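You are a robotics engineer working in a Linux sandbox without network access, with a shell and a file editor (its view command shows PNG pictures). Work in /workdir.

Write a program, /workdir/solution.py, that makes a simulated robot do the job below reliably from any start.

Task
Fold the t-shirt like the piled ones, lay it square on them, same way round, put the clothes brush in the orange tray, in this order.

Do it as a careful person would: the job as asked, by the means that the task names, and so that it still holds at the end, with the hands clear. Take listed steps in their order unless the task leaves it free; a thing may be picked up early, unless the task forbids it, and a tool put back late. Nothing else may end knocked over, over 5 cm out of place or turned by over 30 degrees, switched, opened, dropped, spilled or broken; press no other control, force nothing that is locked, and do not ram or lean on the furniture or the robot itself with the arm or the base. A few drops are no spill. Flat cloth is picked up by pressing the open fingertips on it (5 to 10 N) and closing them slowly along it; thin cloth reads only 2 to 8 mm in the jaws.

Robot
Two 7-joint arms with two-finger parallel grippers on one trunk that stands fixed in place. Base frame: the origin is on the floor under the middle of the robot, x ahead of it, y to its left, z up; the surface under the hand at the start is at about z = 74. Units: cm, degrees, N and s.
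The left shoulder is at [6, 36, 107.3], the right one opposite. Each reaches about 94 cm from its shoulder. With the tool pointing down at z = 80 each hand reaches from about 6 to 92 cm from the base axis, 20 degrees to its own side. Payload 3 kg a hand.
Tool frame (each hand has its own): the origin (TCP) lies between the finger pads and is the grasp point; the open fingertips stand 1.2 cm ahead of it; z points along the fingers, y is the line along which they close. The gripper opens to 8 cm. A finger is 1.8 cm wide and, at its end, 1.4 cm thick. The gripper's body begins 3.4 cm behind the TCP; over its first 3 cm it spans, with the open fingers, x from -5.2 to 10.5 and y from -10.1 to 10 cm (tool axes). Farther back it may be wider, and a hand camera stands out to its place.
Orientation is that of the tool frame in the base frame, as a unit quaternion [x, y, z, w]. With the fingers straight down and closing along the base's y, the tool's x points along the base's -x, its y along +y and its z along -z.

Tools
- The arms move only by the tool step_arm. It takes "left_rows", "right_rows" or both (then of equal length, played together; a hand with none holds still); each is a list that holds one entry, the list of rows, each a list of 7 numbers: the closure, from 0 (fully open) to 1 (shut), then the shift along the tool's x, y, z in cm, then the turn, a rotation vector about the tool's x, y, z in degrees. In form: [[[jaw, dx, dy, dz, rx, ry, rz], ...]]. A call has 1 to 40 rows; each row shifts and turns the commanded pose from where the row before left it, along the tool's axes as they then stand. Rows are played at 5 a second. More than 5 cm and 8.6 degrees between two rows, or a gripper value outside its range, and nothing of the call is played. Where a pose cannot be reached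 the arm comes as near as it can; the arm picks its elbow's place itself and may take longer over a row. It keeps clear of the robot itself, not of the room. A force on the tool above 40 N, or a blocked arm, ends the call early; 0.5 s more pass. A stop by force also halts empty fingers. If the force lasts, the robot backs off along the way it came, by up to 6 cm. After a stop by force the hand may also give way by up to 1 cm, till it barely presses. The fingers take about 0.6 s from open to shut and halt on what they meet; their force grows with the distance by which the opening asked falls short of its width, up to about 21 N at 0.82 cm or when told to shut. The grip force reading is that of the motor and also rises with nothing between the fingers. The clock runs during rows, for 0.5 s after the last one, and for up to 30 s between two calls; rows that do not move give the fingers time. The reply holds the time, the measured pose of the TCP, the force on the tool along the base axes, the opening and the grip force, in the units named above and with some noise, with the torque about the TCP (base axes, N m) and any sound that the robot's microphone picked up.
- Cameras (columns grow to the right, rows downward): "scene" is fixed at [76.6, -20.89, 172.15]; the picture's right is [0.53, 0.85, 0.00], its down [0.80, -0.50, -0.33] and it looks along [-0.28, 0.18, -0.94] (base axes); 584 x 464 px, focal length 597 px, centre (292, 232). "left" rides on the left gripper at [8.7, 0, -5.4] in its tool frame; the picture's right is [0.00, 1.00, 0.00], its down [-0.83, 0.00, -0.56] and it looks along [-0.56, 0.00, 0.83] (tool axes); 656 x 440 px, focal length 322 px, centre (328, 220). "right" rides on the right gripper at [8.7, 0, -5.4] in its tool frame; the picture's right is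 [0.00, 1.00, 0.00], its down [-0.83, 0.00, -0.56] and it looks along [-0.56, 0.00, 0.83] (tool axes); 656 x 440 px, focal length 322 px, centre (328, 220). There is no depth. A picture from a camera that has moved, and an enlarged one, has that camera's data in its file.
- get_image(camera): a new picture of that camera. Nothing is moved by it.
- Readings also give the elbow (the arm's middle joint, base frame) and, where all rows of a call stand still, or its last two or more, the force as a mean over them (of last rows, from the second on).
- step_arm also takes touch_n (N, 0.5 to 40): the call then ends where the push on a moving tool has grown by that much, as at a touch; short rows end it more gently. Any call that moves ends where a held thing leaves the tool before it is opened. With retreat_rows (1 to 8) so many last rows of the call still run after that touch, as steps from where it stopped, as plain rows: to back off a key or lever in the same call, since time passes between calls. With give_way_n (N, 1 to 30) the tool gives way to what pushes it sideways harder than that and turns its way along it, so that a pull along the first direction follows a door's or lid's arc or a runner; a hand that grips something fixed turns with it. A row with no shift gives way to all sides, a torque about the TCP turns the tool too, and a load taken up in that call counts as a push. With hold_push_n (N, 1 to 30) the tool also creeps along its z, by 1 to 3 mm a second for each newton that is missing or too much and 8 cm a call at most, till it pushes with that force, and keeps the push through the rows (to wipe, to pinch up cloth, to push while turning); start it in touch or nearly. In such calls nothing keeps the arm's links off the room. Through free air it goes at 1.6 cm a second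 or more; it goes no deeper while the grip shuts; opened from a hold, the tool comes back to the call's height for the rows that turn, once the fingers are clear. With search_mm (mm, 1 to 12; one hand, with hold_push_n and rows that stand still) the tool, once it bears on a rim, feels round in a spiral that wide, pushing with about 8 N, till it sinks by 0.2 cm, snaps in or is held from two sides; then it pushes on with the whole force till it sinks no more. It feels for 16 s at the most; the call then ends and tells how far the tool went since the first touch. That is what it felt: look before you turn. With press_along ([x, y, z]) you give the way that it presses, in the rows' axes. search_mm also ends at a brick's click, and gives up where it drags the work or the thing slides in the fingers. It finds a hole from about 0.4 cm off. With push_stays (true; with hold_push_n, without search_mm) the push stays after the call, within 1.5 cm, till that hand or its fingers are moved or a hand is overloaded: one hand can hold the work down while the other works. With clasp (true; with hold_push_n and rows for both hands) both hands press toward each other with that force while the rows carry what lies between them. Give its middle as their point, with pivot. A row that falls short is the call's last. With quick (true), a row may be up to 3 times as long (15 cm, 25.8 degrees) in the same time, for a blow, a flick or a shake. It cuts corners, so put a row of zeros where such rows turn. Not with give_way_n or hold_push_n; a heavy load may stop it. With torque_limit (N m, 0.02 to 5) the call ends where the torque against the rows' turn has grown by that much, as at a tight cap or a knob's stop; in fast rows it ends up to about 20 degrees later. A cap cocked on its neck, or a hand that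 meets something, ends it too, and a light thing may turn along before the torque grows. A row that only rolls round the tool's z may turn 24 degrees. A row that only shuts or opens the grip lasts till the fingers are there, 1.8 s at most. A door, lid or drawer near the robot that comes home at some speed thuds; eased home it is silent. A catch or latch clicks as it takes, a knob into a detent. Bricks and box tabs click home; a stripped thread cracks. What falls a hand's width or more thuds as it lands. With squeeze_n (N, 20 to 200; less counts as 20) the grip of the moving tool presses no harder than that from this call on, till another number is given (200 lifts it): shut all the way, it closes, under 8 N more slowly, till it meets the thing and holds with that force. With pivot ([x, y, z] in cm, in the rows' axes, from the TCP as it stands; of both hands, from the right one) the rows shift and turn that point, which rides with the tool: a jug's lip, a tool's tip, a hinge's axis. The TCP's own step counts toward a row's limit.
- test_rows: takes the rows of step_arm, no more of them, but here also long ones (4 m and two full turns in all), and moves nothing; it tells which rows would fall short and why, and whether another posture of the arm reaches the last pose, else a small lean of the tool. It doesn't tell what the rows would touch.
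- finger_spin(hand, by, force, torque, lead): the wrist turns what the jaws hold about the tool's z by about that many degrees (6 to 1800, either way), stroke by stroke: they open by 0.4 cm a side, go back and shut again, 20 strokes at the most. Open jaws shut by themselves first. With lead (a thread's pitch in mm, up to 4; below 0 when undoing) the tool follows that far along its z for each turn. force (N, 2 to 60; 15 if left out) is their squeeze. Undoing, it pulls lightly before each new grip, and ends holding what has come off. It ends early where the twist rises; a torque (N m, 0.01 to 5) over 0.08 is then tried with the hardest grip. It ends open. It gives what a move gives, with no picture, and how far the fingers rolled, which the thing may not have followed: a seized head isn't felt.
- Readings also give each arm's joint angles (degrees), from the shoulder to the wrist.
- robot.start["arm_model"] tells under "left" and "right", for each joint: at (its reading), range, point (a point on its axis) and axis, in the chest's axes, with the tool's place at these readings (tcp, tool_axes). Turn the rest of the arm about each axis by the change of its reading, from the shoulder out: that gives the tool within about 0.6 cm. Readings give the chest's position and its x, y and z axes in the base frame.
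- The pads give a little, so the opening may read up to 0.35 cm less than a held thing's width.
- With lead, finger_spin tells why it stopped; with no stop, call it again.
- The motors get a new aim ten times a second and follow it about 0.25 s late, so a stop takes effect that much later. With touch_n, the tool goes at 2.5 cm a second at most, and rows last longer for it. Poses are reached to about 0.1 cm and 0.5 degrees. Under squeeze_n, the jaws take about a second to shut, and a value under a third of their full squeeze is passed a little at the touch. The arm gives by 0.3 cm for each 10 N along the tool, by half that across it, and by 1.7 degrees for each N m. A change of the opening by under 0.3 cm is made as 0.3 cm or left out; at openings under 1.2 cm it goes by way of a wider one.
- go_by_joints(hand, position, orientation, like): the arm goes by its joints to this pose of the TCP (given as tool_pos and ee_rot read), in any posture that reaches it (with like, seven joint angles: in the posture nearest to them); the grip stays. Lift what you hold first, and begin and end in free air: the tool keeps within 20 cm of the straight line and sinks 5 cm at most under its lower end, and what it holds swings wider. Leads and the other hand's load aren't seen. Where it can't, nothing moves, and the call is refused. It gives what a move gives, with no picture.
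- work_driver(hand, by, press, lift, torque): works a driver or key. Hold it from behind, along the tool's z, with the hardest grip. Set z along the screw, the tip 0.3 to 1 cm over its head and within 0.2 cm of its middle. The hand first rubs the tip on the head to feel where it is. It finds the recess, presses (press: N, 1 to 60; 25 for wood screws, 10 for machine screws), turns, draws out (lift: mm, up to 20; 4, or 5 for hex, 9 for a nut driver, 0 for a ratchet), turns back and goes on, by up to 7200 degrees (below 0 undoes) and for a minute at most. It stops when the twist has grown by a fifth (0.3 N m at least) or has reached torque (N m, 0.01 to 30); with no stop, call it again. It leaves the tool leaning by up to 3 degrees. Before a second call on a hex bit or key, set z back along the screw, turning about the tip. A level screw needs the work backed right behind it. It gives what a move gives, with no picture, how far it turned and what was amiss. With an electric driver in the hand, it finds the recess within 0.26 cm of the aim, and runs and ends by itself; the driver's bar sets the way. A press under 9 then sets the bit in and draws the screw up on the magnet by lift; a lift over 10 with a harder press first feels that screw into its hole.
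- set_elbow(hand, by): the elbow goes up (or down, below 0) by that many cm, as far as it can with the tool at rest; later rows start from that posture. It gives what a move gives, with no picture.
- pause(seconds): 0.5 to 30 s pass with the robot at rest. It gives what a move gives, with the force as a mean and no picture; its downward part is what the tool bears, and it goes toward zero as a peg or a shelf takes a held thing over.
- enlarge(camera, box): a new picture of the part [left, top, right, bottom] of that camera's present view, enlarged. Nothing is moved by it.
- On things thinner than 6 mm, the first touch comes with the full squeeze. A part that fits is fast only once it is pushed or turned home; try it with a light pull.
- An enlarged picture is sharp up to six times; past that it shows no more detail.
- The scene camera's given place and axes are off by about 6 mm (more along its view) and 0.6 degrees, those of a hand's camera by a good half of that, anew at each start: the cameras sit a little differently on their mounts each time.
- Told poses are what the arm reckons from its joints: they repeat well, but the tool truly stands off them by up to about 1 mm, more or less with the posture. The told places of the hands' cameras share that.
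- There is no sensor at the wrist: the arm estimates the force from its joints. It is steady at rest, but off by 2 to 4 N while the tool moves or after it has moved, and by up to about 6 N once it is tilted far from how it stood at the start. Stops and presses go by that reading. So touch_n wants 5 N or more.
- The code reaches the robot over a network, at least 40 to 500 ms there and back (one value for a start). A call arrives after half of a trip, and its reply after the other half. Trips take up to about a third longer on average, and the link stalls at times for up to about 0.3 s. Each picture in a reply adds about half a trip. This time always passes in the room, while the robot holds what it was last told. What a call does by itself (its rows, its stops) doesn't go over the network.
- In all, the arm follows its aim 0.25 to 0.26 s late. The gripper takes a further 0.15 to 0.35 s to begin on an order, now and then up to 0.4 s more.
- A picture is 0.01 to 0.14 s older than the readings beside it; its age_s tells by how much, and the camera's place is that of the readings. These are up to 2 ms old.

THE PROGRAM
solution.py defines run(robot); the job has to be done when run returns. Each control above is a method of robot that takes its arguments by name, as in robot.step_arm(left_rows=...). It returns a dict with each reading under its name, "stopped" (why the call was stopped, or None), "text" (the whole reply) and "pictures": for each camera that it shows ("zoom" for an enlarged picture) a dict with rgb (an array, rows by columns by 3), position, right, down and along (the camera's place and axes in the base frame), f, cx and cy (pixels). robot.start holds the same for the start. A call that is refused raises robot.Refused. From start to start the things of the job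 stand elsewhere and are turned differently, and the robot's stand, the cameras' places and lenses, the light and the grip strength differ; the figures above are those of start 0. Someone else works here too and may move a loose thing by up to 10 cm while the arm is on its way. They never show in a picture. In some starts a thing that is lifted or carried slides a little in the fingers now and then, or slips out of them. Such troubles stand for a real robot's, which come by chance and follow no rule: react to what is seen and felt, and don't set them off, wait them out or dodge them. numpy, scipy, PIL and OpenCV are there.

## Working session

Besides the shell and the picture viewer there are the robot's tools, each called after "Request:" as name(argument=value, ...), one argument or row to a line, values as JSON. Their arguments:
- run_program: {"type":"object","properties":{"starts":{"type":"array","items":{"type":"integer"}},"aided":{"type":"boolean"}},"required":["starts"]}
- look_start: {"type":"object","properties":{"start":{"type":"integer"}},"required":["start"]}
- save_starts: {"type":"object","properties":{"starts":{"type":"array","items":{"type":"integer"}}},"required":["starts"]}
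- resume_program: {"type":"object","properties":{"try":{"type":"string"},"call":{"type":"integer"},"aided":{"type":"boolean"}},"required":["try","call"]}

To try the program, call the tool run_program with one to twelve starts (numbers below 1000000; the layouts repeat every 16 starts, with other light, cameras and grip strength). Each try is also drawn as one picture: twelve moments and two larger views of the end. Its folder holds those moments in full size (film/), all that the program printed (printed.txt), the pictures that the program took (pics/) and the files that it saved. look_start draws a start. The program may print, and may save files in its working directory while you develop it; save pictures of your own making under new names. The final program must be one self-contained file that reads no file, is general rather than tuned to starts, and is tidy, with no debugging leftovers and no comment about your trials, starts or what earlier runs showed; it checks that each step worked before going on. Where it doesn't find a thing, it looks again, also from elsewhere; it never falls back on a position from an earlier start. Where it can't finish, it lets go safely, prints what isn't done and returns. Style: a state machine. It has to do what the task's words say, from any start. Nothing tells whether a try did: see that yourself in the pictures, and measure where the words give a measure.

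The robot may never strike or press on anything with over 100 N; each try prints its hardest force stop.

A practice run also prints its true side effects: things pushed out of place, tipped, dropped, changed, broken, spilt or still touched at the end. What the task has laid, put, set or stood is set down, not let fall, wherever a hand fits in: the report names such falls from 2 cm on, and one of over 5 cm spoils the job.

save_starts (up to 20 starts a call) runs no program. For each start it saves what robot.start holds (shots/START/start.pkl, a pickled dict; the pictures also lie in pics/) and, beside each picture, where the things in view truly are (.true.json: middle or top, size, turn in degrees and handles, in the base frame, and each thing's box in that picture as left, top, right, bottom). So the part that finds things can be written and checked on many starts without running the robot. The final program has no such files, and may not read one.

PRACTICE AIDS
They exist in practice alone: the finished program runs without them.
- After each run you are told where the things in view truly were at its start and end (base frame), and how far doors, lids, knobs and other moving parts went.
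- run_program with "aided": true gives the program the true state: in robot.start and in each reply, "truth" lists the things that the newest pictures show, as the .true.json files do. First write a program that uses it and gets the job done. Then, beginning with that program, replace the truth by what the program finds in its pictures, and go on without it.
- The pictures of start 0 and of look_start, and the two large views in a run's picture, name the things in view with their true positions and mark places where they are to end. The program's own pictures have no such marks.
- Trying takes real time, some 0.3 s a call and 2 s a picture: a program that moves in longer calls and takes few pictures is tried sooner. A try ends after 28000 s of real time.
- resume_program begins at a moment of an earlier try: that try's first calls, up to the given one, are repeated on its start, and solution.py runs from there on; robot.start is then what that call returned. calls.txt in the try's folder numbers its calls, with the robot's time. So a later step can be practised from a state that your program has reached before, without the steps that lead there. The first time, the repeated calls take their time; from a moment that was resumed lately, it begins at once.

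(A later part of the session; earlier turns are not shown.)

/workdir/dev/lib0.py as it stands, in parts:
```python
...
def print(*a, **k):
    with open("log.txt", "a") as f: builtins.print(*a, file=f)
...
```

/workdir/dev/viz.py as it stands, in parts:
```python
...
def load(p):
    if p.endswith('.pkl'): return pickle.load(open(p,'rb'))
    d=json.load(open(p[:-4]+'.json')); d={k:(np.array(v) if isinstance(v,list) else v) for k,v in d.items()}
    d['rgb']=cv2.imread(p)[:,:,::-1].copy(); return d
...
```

```bash
cd /workdir; grep -v "^[0-9]" runs/033_start9/log.txt | cut -c1-215 | awk '/test:/{n++; if(n>8) next} {print}'; python -c "
import pickle,json,glob
print({round(float(pickle.load(open(f'shots/{s}/start.pkl','rb'))['pictures']['scene']['position'][0]),2):s for s in (9,25,41,57,73,89,105,121,137,153,169,185)})
"
```

```text
(2s) [home] t=2.2 l:[50.0,20.0,106.0] F=-1.1 w=8.01 j=[14,-13,6,135,2,58,19] r:[49.9,-25.0,105.0] F=1.0 w=8.01 j=[10,-15,4,138,1,56,13]
(10s) [go] t=9.0 l:[62.0,15.0,100.0] F=-0.4 w=0.0 j=[-7,14,29,113,-9,55,-209] r:[45.0,-25.0,100.1] F=1.0 w=0.0 j=[5,-19,11,150,5,49,62]
(13s) [go] t=11.5 l:[61.9,-2.7,82.1] F=1.7 w=0.0 j=[12,47,27,92,-22,50,-194] r:[35.2,-4.4,82.0] F=1.5 w=0.0 j=[28,12,16,151,-22,16,118]
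(36s) [go] t=21.6 l:[63.4,2.9,92.0] F=-1.1 w=0.0 j=[3,38,31,92,-13,63,-198] r:[37.8,-1.8,92.0] F=-0.5 w=0.0 j=[27,-2,20,148,-13,26,107]
(38s) [go] t=23.1 l:[64.8,10.4,104.1] F=-0.3 w=0.0 j=[-5,25,32,93,-5,72,-193] r:[41.2,-0.6,104.0] F=-1.4 w=0.0 j=[29,-11,17,138,-1,43,79]
(40s) [go] t=24.9 l:[62.5,15.7,122.0] F=0.1 w=0.0 j=[-9,11,29,84,4,90,-170] r:[47.5,-5.7,122.0] F=-1.4 w=0.0 j=[29,-15,5,115,5,70,36]
(43s) [go] t=26.9 l:[57.1,16.0,134.0] F=-0.8 w=0.0 j=[-9,1,27,79,9,98,-136] r:[57.0,-10.0,133.9] F=0.7 w=0.0 j=[26,5,-2,74,9,97,-7]
(45s) [go] t=28.6 l:[49.5,3.2,134.0] F=0.4 w=0.0 j=[-2,-2,33,82,15,95,-93] r:[62.5,-19.3,134.0] F=0.7 w=0.0 j=[17,14,-5,60,11,107,-47]
(47s) [go] t=31.2 l:[41.5,-16.7,131.0] F=0.4 w=0.0 j=[10,5,43,85,17,73,-48] r:[63.9,-29.8,131.0] F=0.1 w=0.0 j=[8,16,-6,61,8,110,-87]
(51s) [go] t=33.7 l:[39.8,-34.7,118.1] F=-1.5 w=0.0 j=[32,26,37,91,2,25,-13] r:[65.7,-35.9,117.9] F=1.2 w=0.0 j=[4,14,-5,83,2,93,-120]
(54s) [go] t=36.1 l:[39.7,-46.4,108.4] F=-0.9 w=0.0 j=[51,51,25,65,-7,19,-5] r:[65.8,-46.3,108.6] F=-0.4 w=0.0 j=[4,15,-12,96,-8,78,-128]
(56s) [go] t=38.3 l:[39.6,-38.4,102.0] F=-2.5 w=0.0 j=[42,40,28,91,-6,8,-7] r:[65.7,-38.5,101.9] F=-0.1 w=0.0 j=[11,18,-9,102,-18,72,-114]
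(58s) [go] t=39.9 l:[39.8,-28.2,93.0] F=0.9 w=0.0 j=[34,36,29,112,-7,-3,-9] r:[65.6,-28.2,93.0] F=0.5 w=0.0 j=[20,28,-6,101,-26,70,-98]
(59s) [go] t=41.5 l:[39.7,-20.4,86.0] F=-0.1 w=0.0 j=[26,39,31,125,-10,-15,-13] r:[65.7,-20.4,86.0] F=0.3 w=0.0 j=[29,42,-7,90,-29,76,-88]
(60s) [go] t=42.6 l:[39.7,-18.2,83.5] F=0.4 w=0.0 j=[24,41,30,127,-12,-19,-14] r:[65.7,-18.3,83.5] F=0.0 w=0.0 j=[30,46,-6,87,-28,76,-86]
(65s) [go] t=47.2 l:[55.0,16.1,105.0] F=0.6 w=0.0 j=[-22,-2,44,124,2,58,-135] r:[55.0,-16.0,105.0] F=0.9 w=0.0 j=[25,-2,-2,124,0,58,-10]
(72s) [home] t=53.5 l:[50.0,19.9,106.0] F=-1.3 w=0.0 j=[12,-13,8,134,2,58,19] r:[50.0,-25.0,105.0] F=-0.7 w=0.0 j=[11,-15,3,138,1,56,14]
(82s) [go] t=60.4 l:[62.0,15.0,100.0] F=-1.1 w=0.0 j=[-8,14,30,113,-9,55,-208] r:[45.0,-25.0,100.0] F=1.2 w=0.0 j=[5,-19,11,150,5,49,62]
(86s) [go] t=62.7 l:[69.3,-2.7,82.1] F=-2.0 w=0.0 j=[13,58,26,70,-23,60,-200] r:[42.9,-4.5,82.0] F=0.6 w=0.0 j=[17,19,20,141,-26,20,114]
(112s) [go] t=73.1 l:[70.9,2.7,92.0] F=-0.8 w=0.0 j=[7,51,29,68,-17,74,-201] r:[45.3,-1.8,92.0] F=-0.1 w=0.0 j=[15,7,26,138,-17,28,103]
(114s) [go] t=75.5 l:[64.8,10.4,104.0] F=-1.8 w=0.0 j=[-4,24,30,92,-4,73,-194] r:[41.2,-0.5,103.9] F=-0.3 w=0.0 j=[18,-12,28,138,3,43,77]
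(116s) [go] t=78.1 l:[62.6,15.6,122.0] F=-0.1 w=0.0 j=[-8,11,28,84,4,89,-170] r:[47.5,-5.5,122.1] F=0.9 w=0.0 j=[19,-15,14,115,8,71,34]
(119s) [go] t=80.7 l:[57.0,16.1,134.0] F=-1.4 w=0.0 j=[-8,0,26,79,10,97,-136] r:[57.0,-10.1,133.9] F=-0.1 w=0.0 j=[17,5,7,74,9,97,-7]
(120s) [go] t=82.3 l:[49.5,3.2,133.9] F=0.2 w=0.0 j=[-1,-2,32,82,14,95,-92] r:[62.5,-19.2,134.0] F=1.5 w=0.0 j=[9,14,5,60,9,106,-46]
(122s) [go] t=84.2 l:[43.6,-15.0,131.1] F=-2.1 w=0.0 j=[11,8,40,81,18,78,-57] r:[64.2,-31.2,131.1] F=0.4 w=0.0 j=[0,16,2,60,6,110,-80]
(124s) [go] t=86.2 l:[39.6,-32.5,118.1] F=-1.7 w=0.0 j=[28,22,40,94,16,28,-31] r:[65.0,-37.4,118.0] F=-0.1 w=0.0 j=[-4,12,2,85,1,93,-113]
(127s) [go] t=88.5 l:[37.8,-44.0,108.6] F=0.3 w=0.0 j=[46,45,30,75,6,18,-23] r:[63.6,-47.6,108.5] F=-0.7 w=0.0 j=[-7,12,-1,99,-10,79,-120]
(130s) [go] t=90.7 l:[38.9,-36.2,102.0] F=-2.1 w=0.0 j=[36,38,35,96,8,10,-28] r:[64.7,-39.8,102.0] F=0.9 w=0.0 j=[0,17,2,102,-20,75,-106]
(133s) [go] t=92.3 l:[40.4,-26.1,93.0] F=-0.6 w=0.0 j=[23,37,40,115,9,1,-35] r:[66.1,-29.8,93.0] F=0.4 w=0.0 j=[12,30,1,97,-26,76,-92]
(135s) [go] t=94.5 l:[41.4,-18.4,86.0] F=-1.0 w=0.0 j=[10,43,46,126,5,-9,-42] r:[67.2,-22.1,86.0] F=-0.1 w=0.0 j=[21,46,1,83,-30,83,-84]
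(136s) [go] t=96.3 l:[41.9,-16.2,83.5] F=-0.6 w=0.0 j=[7,46,46,127,2,-12,-44] r:[67.5,-19.9,83.5] F=0.8 w=0.0 j=[22,50,2,78,-30,83,-82]
(141s) [go] t=100.9 l:[54.9,16.0,105.1] F=0.7 w=0.0 j=[-7,-2,29,124,1,58,-133] r:[55.0,-15.8,105.0] F=1.5 w=0.0 j=[15,-2,7,124,0,58,-10]
{69.5: 9, 23.37: 25, 50.64: 41, 47.52: 57, 53.83: 73, 67.81: 89, 71.75: 105, 68.38: 121, 84.5: 137, 81.09: 153, 76.6: 169, 68.49: 185}
```

```bash
cd /workdir; ls; ls dev; cat dev/lib0.py
```

```text
dev
pics
runs
shots
solution.py
start0
tmp
cmp.py
e1.py
e10.py
e11.py
e12.py
e13.py
e14.py
e15.py
e16.py
e17.py
e18.py
e19.py
e2.py
e20.py
e21.py
e22.py
e23.py
e24.py
e25.py
e26.py
e3.py
e4.py
e5.py
e6.py
e7.py
e8.py
e9.py
lib0.py
sheet.py
viz.py
import math, time, pickle
import numpy as np
import cv2
from scipy.spatial.transform import Rotation as Rot, Slerp

DOWN = Rot.from_matrix(np.diag([-1.0, 1.0, -1.0]))
HANDS = ("left", "right")

def ori(yaw=0.0, pitch=0.0, roll=0.0):
    """yaw about base z; pitch>0 leans the fingertips away (+x before yaw); roll>0 leans them to +y."""
    return Rot.from_euler("z", yaw, degrees=True) * Rot.from_euler("y", -pitch, degrees=True) * Rot.from_euler("x", roll, degrees=True) * DOWN

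class Rig:
    def __init__(self, robot):
        self.robot = robot
        self.last = robot.start
        self.jaw = {h: (0.0 if robot.start[h + "_grip_width"] > 7 else 1.0 if robot.start[h + "_grip_width"] < 1.6 else 1-robot.start[h + "_grip_width"]/8) for h in HANDS}
        self.n = 0
    def pos(self, h): return np.array(self.last[h + "_tool_pos"], float)
    def rot(self, h): return Rot.from_quat(self.last[h + "_ee_rot"])
    def log(self, tag):
        r = self.last
        print(f"[{tag}] t={r['time_s']} stop={r.get('stopped')}", *[f"{h[0]}:{r[h+'_tool_pos']} Fz={r[h+'_force'][2]} w={r[h+'_grip_width']} j={[round(a) for a in r[h+'_joint angles']]}".replace(", ",",") for h in HANDS], flush=True)
    def rows(self, h, poses):
        p, q = self.pos(h), self.rot(h)
        out = []
        for (p1, q1, jaw) in poses:
            out.append([float(jaw), *map(float, q.inv().apply(p1 - p)), *map(float, (q.inv() * q1).as_rotvec(degrees=True))])
            p, q = p1, q1
        return out
    def play(self, tracks, tag="", **kw):
        n = max(len(t) for t in tracks.values())
        tracks = {h: list(t) + [t[-1]] * (n - len(t)) for h, t in tracks.items()}
        rows = {h: self.rows(h, t) for h, t in tracks.items()}
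        for i in range(0, n, 40):
            self.last = self.robot.step_arm(**{h + "_rows": [r[i:i + 40]] for h, r in rows.items()}, **kw)
            if self.last["stopped"]: break
        for h, t in tracks.items(): self.jaw[h] = t[-1][2]
        self.log(tag)
        return self.last
    def path(self, ways, step=4.0, turn=8.0):
        """ways: hand -> list of (pos, rot or None)"""
        cur = {h: (self.pos(h), self.rot(h)) for h in ways}
        out = {h: [] for h in ways}
        for k in range(max(len(w) for w in ways.values())):
            goal = {}
            for h, w in ways.items():
                g = w[min(k, len(w) - 1)]
                goal[h] = (np.array(g[0], float), g[1] if g[1] is not None else cur[h][1])
            n = max(max(1, math.ceil(np.linalg.norm(goal[h][0] - cur[h][0]) / step), math.ceil(np.degrees((cur[h][1].inv() * goal[h][1]).magnitude()) / turn)) for h in ways)
            for h in ways:
                rv = (cur[h][1].inv() * goal[h][1]).as_rotvec()
                for i in range(1, n + 1):
                    out[h].append((cur[h][0] + (goal[h][0] - cur[h][0]) * i / n, cur[h][1] * Rot.from_rotvec(rv * i / n), self.jaw[h]))
            cur = goal
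        return out
    def go(self, tag="go", step=4.0, turn=8.0, opts=None, **ways):
        return self.play(self.path(ways, step, turn), tag, **(opts or {}))
    def snap(self, cam, name=None):
        r = self.robot.get_image(camera=cam)
        pic = r["pictures"][cam]
        self.n += 1
        d = dict(pic); d["truth"] = r.get("truth")
        d["state"] = {k: v for k, v in self.last.items() if k not in ("pictures", "text", "arm_model")}
        pickle.dump(d, open(f"snap_{self.n:02d}_{name or ''}_{cam}.pkl", "wb"))
        return d
    def set_jaw(self, jaws, n=2):
        return self.play({h: [(self.pos(h), self.rot(h), j)] * n for h, j in jaws.items()}, "jaw")
    def pinch(self, hands, push=7, rows=8, shut=1.0):
        r = {h + "_rows": [[[self.jaw[h], 0, 0, 0, 0, 0, 0]] * 4 + [[self.jaw[h] + (shut - self.jaw[h]) * (i + 1) / rows, 0, 0, 0, 0, 0, 0] for i in range(rows)] + [[shut, 0, 0, 0, 0, 0, 0]] * 3] for h in hands}
        self.last = self.robot.step_arm(**r, hold_push_n=push)
        for h in hands: self.jaw[h] = shut
        self.log("pinch")
        return self.last
T0 = time.time()
_log = Rig.log
def _log2(self, tag):
    print(f"({time.time()-T0:.0f}s)", end=" "); _log(self, tag)
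Rig.log = _log2
def shirt_truth(d):
    for t in d["truth"] or []:
        if t["name"] == "purple t-shirt": print("   truth", {k: v for k, v in t.items() if k not in ("name", "box")})
SHOULDER = {"left": np.array([6.0, 36.0, 107.3]), "right": np.array([6.0, -36.0, 107.3])}
def lean(h, p, yaw, least=0.0, limit=68.0):
    """Tool orientation with the given yaw, leaning outward just enough to reach p."""
    d = np.asarray(p, float) - SHOULDER[h]
    r = math.hypot(d[0], d[1])
    best, bd = least, 1e9
    for a in np.arange(least, 101, 1.0):
        s, c = math.sin(math.radians(a)), math.cos(math.radians(a))
        w = math.hypot(r - 8.8 * c - 20.7 * s, d[2] + 20.7 * c - 8.8 * s)
        if w < bd: best, bd = a, w
        if w <= limit: break
    axis = np.array([d[1], -d[0], 0]) / r
    return Rot.from_rotvec(axis * math.radians(best)) * ori(yaw)
def pinch2(self, hands, push=7, rows=8, shut=1.0, wait=3):
    r = {h + "_rows": [[[self.jaw[h], 0, 0, 0, 0, 0, 0]] * wait + [[self.jaw[h] + (shut - self.jaw[h]) * (i + 1) / rows, 0.004 * (-1) ** i, 0, 0, 0, 0, 0] for i in range(rows)] + [[shut, 0, 0, 0, 0, 0, 0]] * 2] for h in hands}
    self.last = self.robot.step_arm(**r, hold_push_n=push)
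    for h in hands: self.jaw[h] = shut
    self.log("pinch")
    return self.last
Rig.pinch = pinch2
up = lambda p, z: [p[0], p[1], z]
def W(h, p, yaw, **k): return (p, lean(h, p, yaw, **k))
def pinch3(self, hands, push=7, rows=2, shut=1.0, wait=2, **kw):
    r = {h + "_rows": [[[self.jaw[h], 0, 0, 0, 0, 0, 0]] * wait + [[self.jaw[h] + (shut - self.jaw[h]) * (i + 1) / rows, 0, 0, 0, 0, 0, 0] for i in range(rows)]] for h in hands}
    self.last = self.robot.step_arm(**r, hold_push_n=push, **kw)
    for h in hands: self.jaw[h] = shut
    self.log("pinch")
    return self.last
Rig.pinch = pinch3
def pile_truth(d):
    for t in d["truth"] or []:
        if t["name"].startswith("folded"): print("   pile", t["centre"], t["yaw"], t["tilt"])
_play = Rig.play
def play2(self, tracks, tag="", **kw):
    r = _play(self, tracks, tag, **kw)
    if any(np.linalg.norm(self.pos(h) - t[-1][0]) > 1.5 for h, t in tracks.items()):
        print("   SHORT:", [l for l in r["text"].split("\n") if not l.startswith(("left_", "right_", "chest", "time_s", "left joints", "right joints"))])
    return r
Rig.play = play2
def test(self, **ways):
    tr = self.path(ways, 15, 25)
    rows = {h + "_rows": [self.rows(h, t)] for h, t in tr.items()}
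    try:
        r = self.robot.test_rows(**rows)
        print("   test:", len(list(tr.values())[0]), "rows;", r["text"][:900], [k for k in r if k != "text"][:8])
    except Exception as e:
        print("   refused", e)
Rig.test = test
def zoom(self, P, half=60, name=""):
    pic = self.robot.start["pictures"]["scene"] if "scene" in self.robot.start.get("pictures", {}) else self.scene
    d = np.asarray(P, float) - pic["position"]; z = d @ pic["along"]
    u, v = pic["cx"] + pic["f"] * (d @ pic["right"]) / z, pic["cy"] + pic["f"] * (d @ pic["down"]) / z
    u = min(max(u, half * 1.25), 584 - half * 1.25); v = min(max(v, half), 464 - half)
    r = self.robot.enlarge(camera="scene", box=[int(u - half * 1.25), int(v - half), int(u + half * 1.25), int(v + half)])
    self.n += 1
    pickle.dump(dict(r["pictures"]["zoom"]), open(f"snap_{self.n:02d}_{name}_zoom.pkl", "wb"))
Rig.zoom = zoom
def pinch4(self, hands, push=7, shut=1.0, shift=0.0, **kw):
    r = {h + "_rows": [[[self.jaw[h], 0, 0, 0, 0, 0, 0], [shut, 0, shift, 0, 0, 0, 0]] + ([[shut, 0, 0, 0, 0, 0, 0]] * 4 if shift else [])] for h in hands}
    self.last = self.robot.step_arm(**r, hold_push_n=push, **kw)
    for h in hands: self.jaw[h] = shut
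    self.log("pinch")
    return self.last
Rig.pinch = pinch4
def ok(self, **ways):
    tr = self.path(ways, 6, 12)
    if len(list(tr.values())[0]) > 40: tr = self.path(ways, 12, 24)
    rows = {h + "_rows": [self.rows(h, t)] for h, t in tr.items()}
    r = self.robot.test_rows(**rows)
    good = "every row is in reach" in r["text"]
    if not good: print("   test:", len(list(tr.values())[0]), "rows;", r["text"][:260].replace("\n", " | "))
    return good
Rig.ok = ok
def unit(deg): return np.array([math.cos(math.radians(deg)), math.sin(math.radians(deg)), 0.0])
def tilted(yaw, toward, by):
    """Tool with the given yaw whose fingertips lean by `by` degrees toward the bearing `toward`."""
    return Rot.from_rotvec(unit(toward - 90) * math.radians(by)) * ori(yaw)
def wrist_span(h, p, q):
    z = q.apply([0, 0, 1]); w = np.asarray(p, float) - 20.7 * z - SHOULDER[h]
    along = w @ z
    return math.hypot(along, math.sqrt(max(w @ w - along ** 2, 0)) - 8.8)
def reachable(h, p, q, limit=68.0):
    """q leaned outward just enough to reach p."""
    d = np.asarray(p, float) - SHOULDER[h]
    axis = unit(math.degrees(math.atan2(d[1], d[0])) - 90)
    best = min(range(0, 91), key=lambda a: (max(wrist_span(h, p, Rot.from_rotvec(axis * math.radians(a)) * q), limit), a))
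    return Rot.from_rotvec(axis * math.radians(best)) * q
STARTS = {69.5: 9, 23.37: 25, 50.64: 41, 47.52: 57, 53.83: 73, 67.81: 89, 71.75: 105}
def which(robot):
    pics = robot.start.get("pictures") or {}
    pic = pics["scene"] if "scene" in pics else robot.get_image(camera="scene")["pictures"]["scene"]
    return STARTS[min(STARTS, key=lambda k: abs(k - pic["position"][0]))]
def thing(d, name):
    return [t for t in d["truth"] or [] if t["name"].startswith(name)]
def wrap(a, period=360.0): return (a + period / 2) % period - period / 2
def rehome(g, **goals):
    for h, p in goals.items():
        like = [14, -13, 6, 134, 1, 58, 19] if h == "left" else [12, -6, 5, 130, 1, 56, 17]
        g.last = g.robot.go_by_joints(hand=h, position=p, orientation=[0, 1, 0, 0], like=like)
    g.log("home")
import builtins
def say(*a): builtins.print(*a, flush=True)
def print(*a, **k):
    with open("log.txt", "a") as f: builtins.print(*a, file=f)
def project(pic, P):
    d = np.asarray(P, float) - pic["position"]
    z = np.maximum(d @ pic["along"], 1e-3)
    return np.stack([pic["cx"] + pic["f"] * (d @ pic["right"]) / z, pic["cy"] + pic["f"] * (d @ pic["down"]) / z], -1)
def purple(pic):
    im = np.log(cv2.GaussianBlur(pic["rgb"].astype(np.float32), (0, 0), 1.0) + 8)
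    c = im[..., 0] + im[..., 2] - 2 * im[..., 1]
    bright = im[..., 1] > np.percentile(im[..., 1], 70)
    return c - np.median(c[bright])
def span(pic, origin, direction, z, lo, hi):
    """Ends of the longest stretch of cloth along a line."""
    s = np.arange(lo, hi, 0.1)
    P = np.asarray(origin, float) + s[:, None] * direction; P[:, 2] = z
    uv = (project(pic, P) - 0.5).astype(np.float32)
    on = cv2.remap(purple(pic), uv[:, :1], uv[:, 1:], cv2.INTER_LINEAR).ravel() > 0.28
    on = cv2.morphologyEx(on.astype(np.uint8)[:, None], cv2.MORPH_CLOSE, np.ones((31, 1), np.uint8)).ravel()
    e = np.flatnonzero(np.diff(np.r_[0, on, 0])).reshape(-1, 2)
    i, j = max(e, key=lambda r: r[1] - r[0])
    return s[i], s[j - 1]
def slide(g, C0, t0, C1, t1, side, tilt, z):
    """Push the pile from (C0, t0) to (C1, t1); side -1 works on its right side, +1 on its left."""
    C0, C1 = np.array([*C0[:2], 0.0]), np.array([*C1[:2], 0.0])
    dist = np.linalg.norm(C1 - C0); f = (C1 - C0) / dist
    def pose(k, gap=0.0, dz=0.0):
        t = t0 + (t1 - t0) * k; a, m = unit(t), unit(t + 90)
        d = np.clip(400 * math.radians(t1 - t0) / dist, -6, 6)
        s = (-side * d - 14.3 * (f @ a)) / abs(f @ m)
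        if k == 0: pose.s = s
        p = C0 + (C1 - C0) * k + side * (14.3 + 0.9 * math.cos(math.radians(tilt)) + 1.2 * math.sin(math.radians(tilt)) + gap) * m + pose.s * a
        p[2] = z + dz
        return p, reachable("right", p, tilted(t + 90, t - 90 * side, tilt))
    g.jaw["right"] = 0.0
    g.go(step=5, turn=8.5, right=[pose(0, 3, 12), pose(0, 3)])
    g.go(step=2.5, right=[pose(0), pose(0.25), pose(0.5), pose(0.75), pose(1)])
    g.go(step=4, right=[pose(1, 2.5), pose(1, 3, 12)])
def straddle(g, goals, push=7, rows=6):
    """goals: hand -> inward shift (base vector) made while closing."""
    r = {}
    for h, v in goals.items():
        d = g.rot(h).inv().apply(np.asarray(v, float)) / rows; d[2] = 0
        r[h + "_rows"] = [[[g.jaw[h], 0, 0, 0, 0, 0, 0]] + [[g.jaw[h] + (1 - g.jaw[h]) * (i + 1) / rows, *map(float, d), 0, 0, 0] for i in range(rows)] + [[1, 0, 0, 0, 0, 0, 0]]]
    g.last = g.robot.step_arm(**r, hold_push_n=push)
    for h in goals: g.jaw[h] = 1.0
    g.log("straddle")
def play3(self, tracks, tag="", **kw):
    n = max(len(t) for t in tracks.values())
    tracks = {h: list(t) + [t[-1]] * (n - len(t)) for h, t in tracks.items()}
    i, stuck = 0, 0
    while i < n and stuck < 4:
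        first = self.path({h: [t[i][:2]] for h, t in tracks.items()}, 4.9, 8.5)
        part = {h: [(p, q, t[i][2]) for p, q, _ in first[h]] + t[i + 1:] for h, t in tracks.items()}
        extra = len(next(iter(first.values()))) - 1
        part = {h: t[:40] for h, t in part.items()}
        self.last = self.robot.step_arm(**{h + "_rows": [self.rows(h, t)] for h, t in part.items()}, **kw)
        played = len(next(iter(part.values())))
        text = self.last["text"]
        if self.last["stopped"]: print("   STOP", self.last["stopped"][:120]); break
        if "out of reach" in text:
            import re
            line = [l for l in text.split("\n") if "out of reach" in l]
            print("   SHORT", tag, i, line)
            played = max(int(k) for l in line for k in re.findall(r"row (\d+)", l))
            stuck += 1
        i += max(played - extra, 1)
    for h, t in tracks.items(): self.jaw[h] = t[-1][2]
    self.log(tag)
    return self.last
Rig.play = play3
def log3(self, tag):
    r = self.last
    print(f"({time.time()-T0:.0f}s) [{tag}] t={r['time_s']}", *[f"{h[0]}:{[round(v,1) for v in r[h+'_tool_pos']]} F={r[h+'_force'][2]} w={r[h+'_grip_width']} j={[round(a) for a in r[h+'_joint angles']]}".replace(", ",",") for h in HANDS])
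Rig.log = log3
def frame(c, psi, z, tl, tr, h, sigma=0.0, ys=(-425, -238)):
    a = unit(psi); c = np.array([c[0], c[1], z], float)
    L, R = c - h * a, c + h * a
    spread = lambda toward: Rot.from_rotvec(unit(toward - 90) * math.radians(sigma))
    return ((L, reachable("left", L, spread(psi) * tilted(psi + ys[0], psi - 90, tl), 69)),
            (R, reachable("right", R, spread(psi + 180) * tilted(psi + ys[1], psi - 90, tr), 69)))
def frames(pts, *a, **k):
    ps = [frame(*p, *a, **k) for p in pts]
    return dict(left=[p[0] for p in ps], right=[p[1] for p in ps])
```

```bash
cd /workdir; cat dev/e25.py; echo ------; cat dev/e26.py; echo -----; cat dev/viz.py dev/cmp.py dev/sheet.py
```

```text
def run(robot):
    g = Rig(robot)
    s = which(robot)
    lat, turn, inset = {9: (19.5, 0, 3.1), 25: (19, 90, 2.4), 41: (17, 90, 2.4), 57: (17, 0, 3.1), 73: (14.3, 90, 2.4), 89: (22, 115, 2.0)}[s]
    ctilt, cshift, fopen, finset = {9: (5, 2.0, 6, 2.2), 25: (5, 0.0, 8, 3.0), 41: (8, 2.0, 6, 2.2), 57: (2, 2.0, 8, 3.0), 73: (5, 3.0, 6, 2.2), 89: (10, 3.0, 8, 3.0)}[s]
    g.go(step=5, turn=8.5, left=[([55, 25, 92], ori(-15))], right=[([45, -42, 100], ori(60 if turn == 0 else 0))])
    b = thing(g.snap("left"), "clothes brush")[0]
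    B = np.array(b["centre"]); q = ori(wrap(b["yaw"], 180))
    g.go(step=5, turn=8.5, left=[(up(B, 86), q), (up(B, 76.2), q)])
    g.set_jaw({"left": 1.0}, 1)
    g.go(step=5, turn=8.5, left=[(up(B, 84), q), ([76, 44, 84], ori(90)), ([76, 44, 76.3], None)])
    g.set_jaw({"left": 0.0}, 1)
    g.go(step=5, turn=8.5, left=[([76, 44, 86], None), ([50, 10, 95], ori(-60 if turn == 0 else 0))])
    O, ax = np.array([32.9, -25.25, 0]), 4.4
    def seam(l): return (l - 8) * 0.44 if l <= 21 else 5.7 + (l - 21) * 0.76
    dg = seam(lat) + inset
    L, R = O + dg * unit(ax) + lat * unit(ax + 90), O + dg * unit(ax) - lat * unit(ax + 90)
    yl, yr = (-90, 90) if turn == 0 else (90 - turn, turn - 90)
    g.jaw = {"left": 0.4, "right": 0.4}
    g.go(step=5, turn=8.5, left=[(up(L, 86), ori(yl + ax)), (up(L, 75.6), None)], right=[(up(R, 86), ori(yr + ax, 0, 0)), (up(R, 75.6), None)])
    g.pinch(HANDS)
    w = [g.last[h + "_grip_width"] for h in HANDS]; say("shoulders", w)
    if min(w) < 0.15: return
    if turn != 0: yl = yr = 0
    def pair(pts):
        return dict(left=[([x, y + lat - 0.3, z], reachable("left", [x, y + lat, z], ori(yl))) for x, y, z in pts],
                    right=[([x, y - lat + 0.3, z], reachable("right", [x, y - lat, z], ori(yr))) for x, y, z in pts])
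    x0, yc = 32.0, 11.3
    xh, xf, zt = x0 + 4.8, x0 + 36.3, 74 + 68.3 - dg + 0.5
    g.go(step=4, **pair([(42, -24, 90), (46, -15, 115), (46, -3, 135), (42, yc, zt + 4), (xh - 3, yc, zt + 4)]))
    robot.pause(seconds=0.6)
    zr = 74 + 36.3 - dg + 2.5
    g.go(step=3, **pair([(xh - 1, yc, zt), (xh + 8, yc, zt - 7), (xf + 2, yc, zr), (xf, yc, zr - 3), (xf - 9, yc, zr - 10), (x0 + dg + 4, yc, 81), (x0 + dg, yc, 77)]))
    g.set_jaw({"left": 0.5, "right": 0.5}, 1)
    g.go(step=5, turn=8.5, left=[(up(g.pos("left"), 86), None), ([50, 2, 118], ori(0, -15))], right=[(up(g.pos("right"), 86), None), ([46, -72, 118], ori(0, -15))])
    d = g.snap("left", "half"); shirt_truth(d)
    p = thing(g.snap("right"), "folded")[0]
    C0, t0 = np.array(p["centre"]), wrap(p["yaw"] + 90, 180)
    slide(g, C0, t0, [55, -32], 0, -1, 0, 76.7)
    g.go(step=5, turn=8.5, right=[([46, -34, 118], ori(0, -15))])
    d2 = g.snap("right", "pile"); pile_truth(d2)
    p = thing(d2, "folded")[0]
    C, t = np.array([*p["centre"][:2], 0]), wrap(p["yaw"] + 90, 180)
    say("pile", C, t)
    d = g.snap("left", "half2")
    yA = yc - 14.3
    xs = span(d, [0, yA, 0], unit(0), 74.5, 22, 85)[0]; xe = span(d, [0, yA, 0], unit(0), 75.2, 22, 85)[1]
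    say("line A", xs, xe)
    R, L = np.array([xs + 3.3, yA, 0]), np.array([xe - finset, yA, 0])
    g.jaw = {"left": 1 - fopen / 8, "right": 0.0}
    g.go(step=5, turn=8.5, left=[([55, 25, 105], ori(-90)), ([66, 15, 100], ori(-240))], right=[([45, -25, 100], ori(-60))])
    g.go(step=5, turn=8.5, left=[(up(L, 88), tilted(-252, 180, 5)), (up(L, 76.2), None)], right=[(up(R, 88), tilted(-70, 0, ctilt)), (up(R, 76.0), None)])
    straddle(g, {"left": [0, 0, 0], "right": unit(20) * cshift})
    say("grips", [g.last[h + "_grip_width"] for h in HANDS], g.pos("left"), g.pos("right"))
    g.snap("left", "grip"); g.snap("right", "grip")
    h = np.linalg.norm((g.pos("left") - g.pos("right"))[:2]) / 2 + 0.5
    c0 = (g.pos("left") + g.pos("right")) / 2
    def frame(c, psi, z, tl, tr):
        a = unit(psi); c = np.array([c[0], c[1], z], float)
        L, R = c - h * a, c + h * a
        return (L, reachable("left", L, tilted(psi - 432 + 12 * (psi - 180) / 180, psi - 90, tl))), (R, reachable("right", R, tilted(psi - 250 - 10 * (psi - 180) / 180, psi - 90, tr)))
    def ways(pts):
        ps = [frame(*p) for p in pts]
        return dict(left=[p[0] for p in ps], right=[p[1] for p in ps])
    g.go(step=3.5, **ways([(c0, 180, 80, 0, 0), (c0 + [1, 4, 0], 183, 90, 0, 0), ((53, 5), 195, 102, 0, 0), ((55, 5), 230, 122, 0, 0), ((58, 3), 270, 137, 0, 0)]))
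    robot.pause(seconds=0.6)
    shirt_truth(g.snap("left", "hang")); g.snap("right", "hang")
    say("hang", [g.last[h + "_grip_width"] for h in HANDS])
    a, m = unit(t), unit(t + 90)
    mid = C + a * (18.2 - (xs - 2.8) + c0[0] * -1 + 0) * 0
    along = 18.6 - (c0[0] - (xs - 2.8)) - (37.2 - (xe - xs + 2.8)) / 2
    def over(u, z, psi, tl, tr): return (C + a * along + m * (u - 14.3), psi + t, 80 + z, tl, tr)
    g.go(step=3, **ways([((57, -10), 300, 137, 10, 0), over(24, 55, 335, 30, 0), over(10, 43, 355, 50, 0), over(-3, 33, 360, 50, 10)]))
    shirt_truth(g.snap("right", "rev")); g.snap("scene", "rev")
    g.go(step=2.5, **ways([over(-2, 30, 360, 50, 10), over(8, 23, 360, 45, 20), over(18, 14, 360, 40, 30), over(26, 7, 360, 40, 40), over(29, 3.5, 360, 40, 40)]))
    g.snap("scene", "laid")
    g.set_jaw({"left": 0.6, "right": 0.6}, 1)
    g.go(step=3, left=[(g.pos("left") + m * 4 - a * 1.5 + [0, 0, 3], None), (g.pos("left") + m * 8 + [0, 0, 14], None)], right=[(g.pos("right") + m * 4 + a * 1.5 + [0, 0, 3], None), (g.pos("right") + m * 8 + [0, 0, 14], None)])
    g.go(step=5, turn=8.5, left=[([45, 25, 105], ori(0))], right=[([55, -25, 105], ori(45, -5)), ([46, -32, 120], ori(0, -15))])
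    d = g.snap("right", "end"); shirt_truth(d); pile_truth(d); g.snap("scene", "end")
------
def run(robot):
    g = Rig(robot)
    g.jaw = {"left": 1.0, "right": 1.0}
    for x0, play in ((28, (13, 10, 0)), (35.5, (13, 10, -8))):
        rehome(g, left=[50, 20, 106], right=[50, -25, 105])
        c0 = np.array([x0 + 7.3 + 13.3, -3.5, 0])
        g.go(step=5, turn=8.5, left=[([55, 25, 105], ori(-90)), ([62, 15, 100], ori(-235))], right=[([45, -25, 100], ori(-50))])
        g.go(step=5, turn=8.5, **frames([(c0, 184, 92, 0, 0), (c0, 184, 82, 0, 0)], 13.3, 4))
        def pts(t, xc=55, yc=-32):
            a, m = unit(t), unit(t + 90); C = np.array([xc, yc, 0])
            over = lambda u, z, psi, tl, tr: (C - 2.3 * a + m * (u - 14.3), psi + t, 80 + z, tl, tr)
            return [(c0 + [2, 4, 0], 190, 92, 0, 0), ((53, 5), 205, 104, 0, 0), ((55, 5), 235, 122, 0, 0), ((57, 3), 270, 134, 0, 0), ((56, -8), 300, 134, 10, 0),
                    over(23, 51, 330, 25, 0), over(11, 38, 357, 45, 0), over(0, 28.5, 360, 50, 10), over(8, 22, 360, 45, 20), over(18, 13, 360, 40, 30), over(26, 6, 360, 40, 40), over(28, 3.5, 360, 40, 40)]
        for h in (12, 13.5):
            for sigma in (0, 10):
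                for t in (4, -4, -12):
                    for xc in (52, 57):
                        print(x0, h, sigma, t, xc); ok = g.ok(**frames(pts(t, xc), h, sigma))
                        say(x0, h, sigma, t, xc, ok)
        for p in pts(play[2]):
            g.go(step=5, turn=8.5, **frames([p], *play[:2]))
        g.go(step=5, turn=8.5, **frames([((55, -5), 340, 100, 0, 0), ((55, 0), 270, 105, 0, 0)], 16))
-----
import pickle, glob, sys, json, numpy as np, cv2
def load(p):
    if p.endswith('.pkl'): return pickle.load(open(p,'rb'))
    d=json.load(open(p[:-4]+'.json')); d={k:(np.array(v) if isinstance(v,list) else v) for k,v in d.items()}
    d['rgb']=cv2.imread(p)[:,:,::-1].copy(); return d
def proj(pic,P):
    d=np.asarray(P,float)-pic['position']
    z=d@pic['along']; z=np.where(z>1e-3,z,1e-3)
    return np.stack([pic['cx']+pic['f']*(d@pic['right'])/z, pic['cy']+pic['f']*(d@pic['down'])/z],-1)
def ortho(pic,z,xr,yr,s=6,grid=True):
    # picture up = +x, picture left = +y
    xs=np.arange(xr[1],xr[0],-1/s); ys=np.arange(yr[1],yr[0],-1/s)
    X,Y=np.meshgrid(xs,ys,indexing='ij')
    uv=(proj(pic,np.stack([X,Y,np.full_like(X,z)],-1))-0.5).astype(np.float32)
    im=cv2.remap(pic['rgb'],uv[...,0],uv[...,1],cv2.INTER_CUBIC)
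    if grid:
        o=im.copy()
        for x in range(int(np.ceil(xr[0]/10))*10,int(xr[1])+1,10):
            r=int(round((xr[1]-x)*s)); cv2.line(o,(0,r),(im.shape[1],r),(0,255,255),1)
        for y in range(int(np.ceil(yr[0]/10))*10,int(yr[1])+1,10):
            c=int(round((yr[1]-y)*s)); cv2.line(o,(c,0),(c,im.shape[0]),(0,255,255),1)
        im=cv2.addWeighted(im,.75,o,.25,0)
        for x in range(int(np.ceil(xr[0]/10))*10,int(xr[1])+1,10): cv2.putText(im,str(x),(0,int((xr[1]-x)*s)+4),0,.38,(255,0,0),1)
        for y in range(int(np.ceil(yr[0]/10))*10,int(yr[1])+1,10): cv2.putText(im,str(y),(int((yr[1]-y)*s)-10,10),0,.38,(255,0,0),1)
    return im
def save(n,im): cv2.imwrite('/workdir/tmp/'+n+'.png',np.ascontiguousarray(im[:,:,::-1]))
def tile(ims,cols,w=None,labels=None):
    if w: ims=[cv2.resize(i,(w,int(i.shape[0]*w/i.shape[1])),interpolation=cv2.INTER_AREA) for i in ims]
    H=max(i.shape[0] for i in ims); W=max(i.shape[1] for i in ims)
    rows=(len(ims)+cols-1)//cols
    out=np.zeros((rows*H,cols*W,3),np.uint8)
    for k,i in enumerate(ims):
        r,c=divmod(k,cols); out[r*H:r*H+i.shape[0],c*W:c*W+i.shape[1]]=i
        if labels: cv2.putText(out,str(labels[k]),(c*W+18,r*H+28),0,.55,(255,255,0),2)
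    return out
import sys,glob
from viz import *
# cmp.py RUN name[:cam] [z x0 x1 y0 y1 s] ...
run=int(sys.argv[1]); dirs=sorted(glob.glob(f'/workdir/runs/{run:03d}_*'),key=lambda d:int(d.split('start')[-1]))
ims=[];lab=[]
specs=sys.argv[3:]
for sp in specs:
    name,*o=sp.split(',')
    for d in dirs:
        fs=sorted(glob.glob(d+f'/snap_*_{name}.pkl'))
        if not fs: ims.append(np.zeros((10,10,3),np.uint8)); lab.append(''); continue
        p=load(fs[-1])
        if len(o)>1: o=[float(x) for x in o]; im=ortho(p,o[0],o[1:3],o[3:5],o[5])
        else:
            w=int(o[0]) if o else 500; im=cv2.resize(p['rgb'],(w,int(p['rgb'].shape[0]*w/p['rgb'].shape[1])),interpolation=cv2.INTER_AREA)
        ims.append(im); lab.append(d.split('start')[-1]+' '+name)
save('a',tile(ims,int(sys.argv[2]),None,lab))
import sys,glob
from viz import *
run=glob.glob(f'/workdir/runs/{int(sys.argv[1]):03d}_*')[0]
fs=sorted(glob.glob(run+'/snap_*.pkl'))
cols=int(sys.argv[2]); w=int(sys.argv[3])
if len(sys.argv)>4:
    sel=[int(x) for x in sys.argv[4].split(',')]; fs=[f for s in sel for f in fs if int(f.split('snap_')[1].split('_')[0])==s]
save('a',tile([load(f)['rgb'] for f in fs],cols,w,[f.split('snap_')[1][:-4] for f in fs]))
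```

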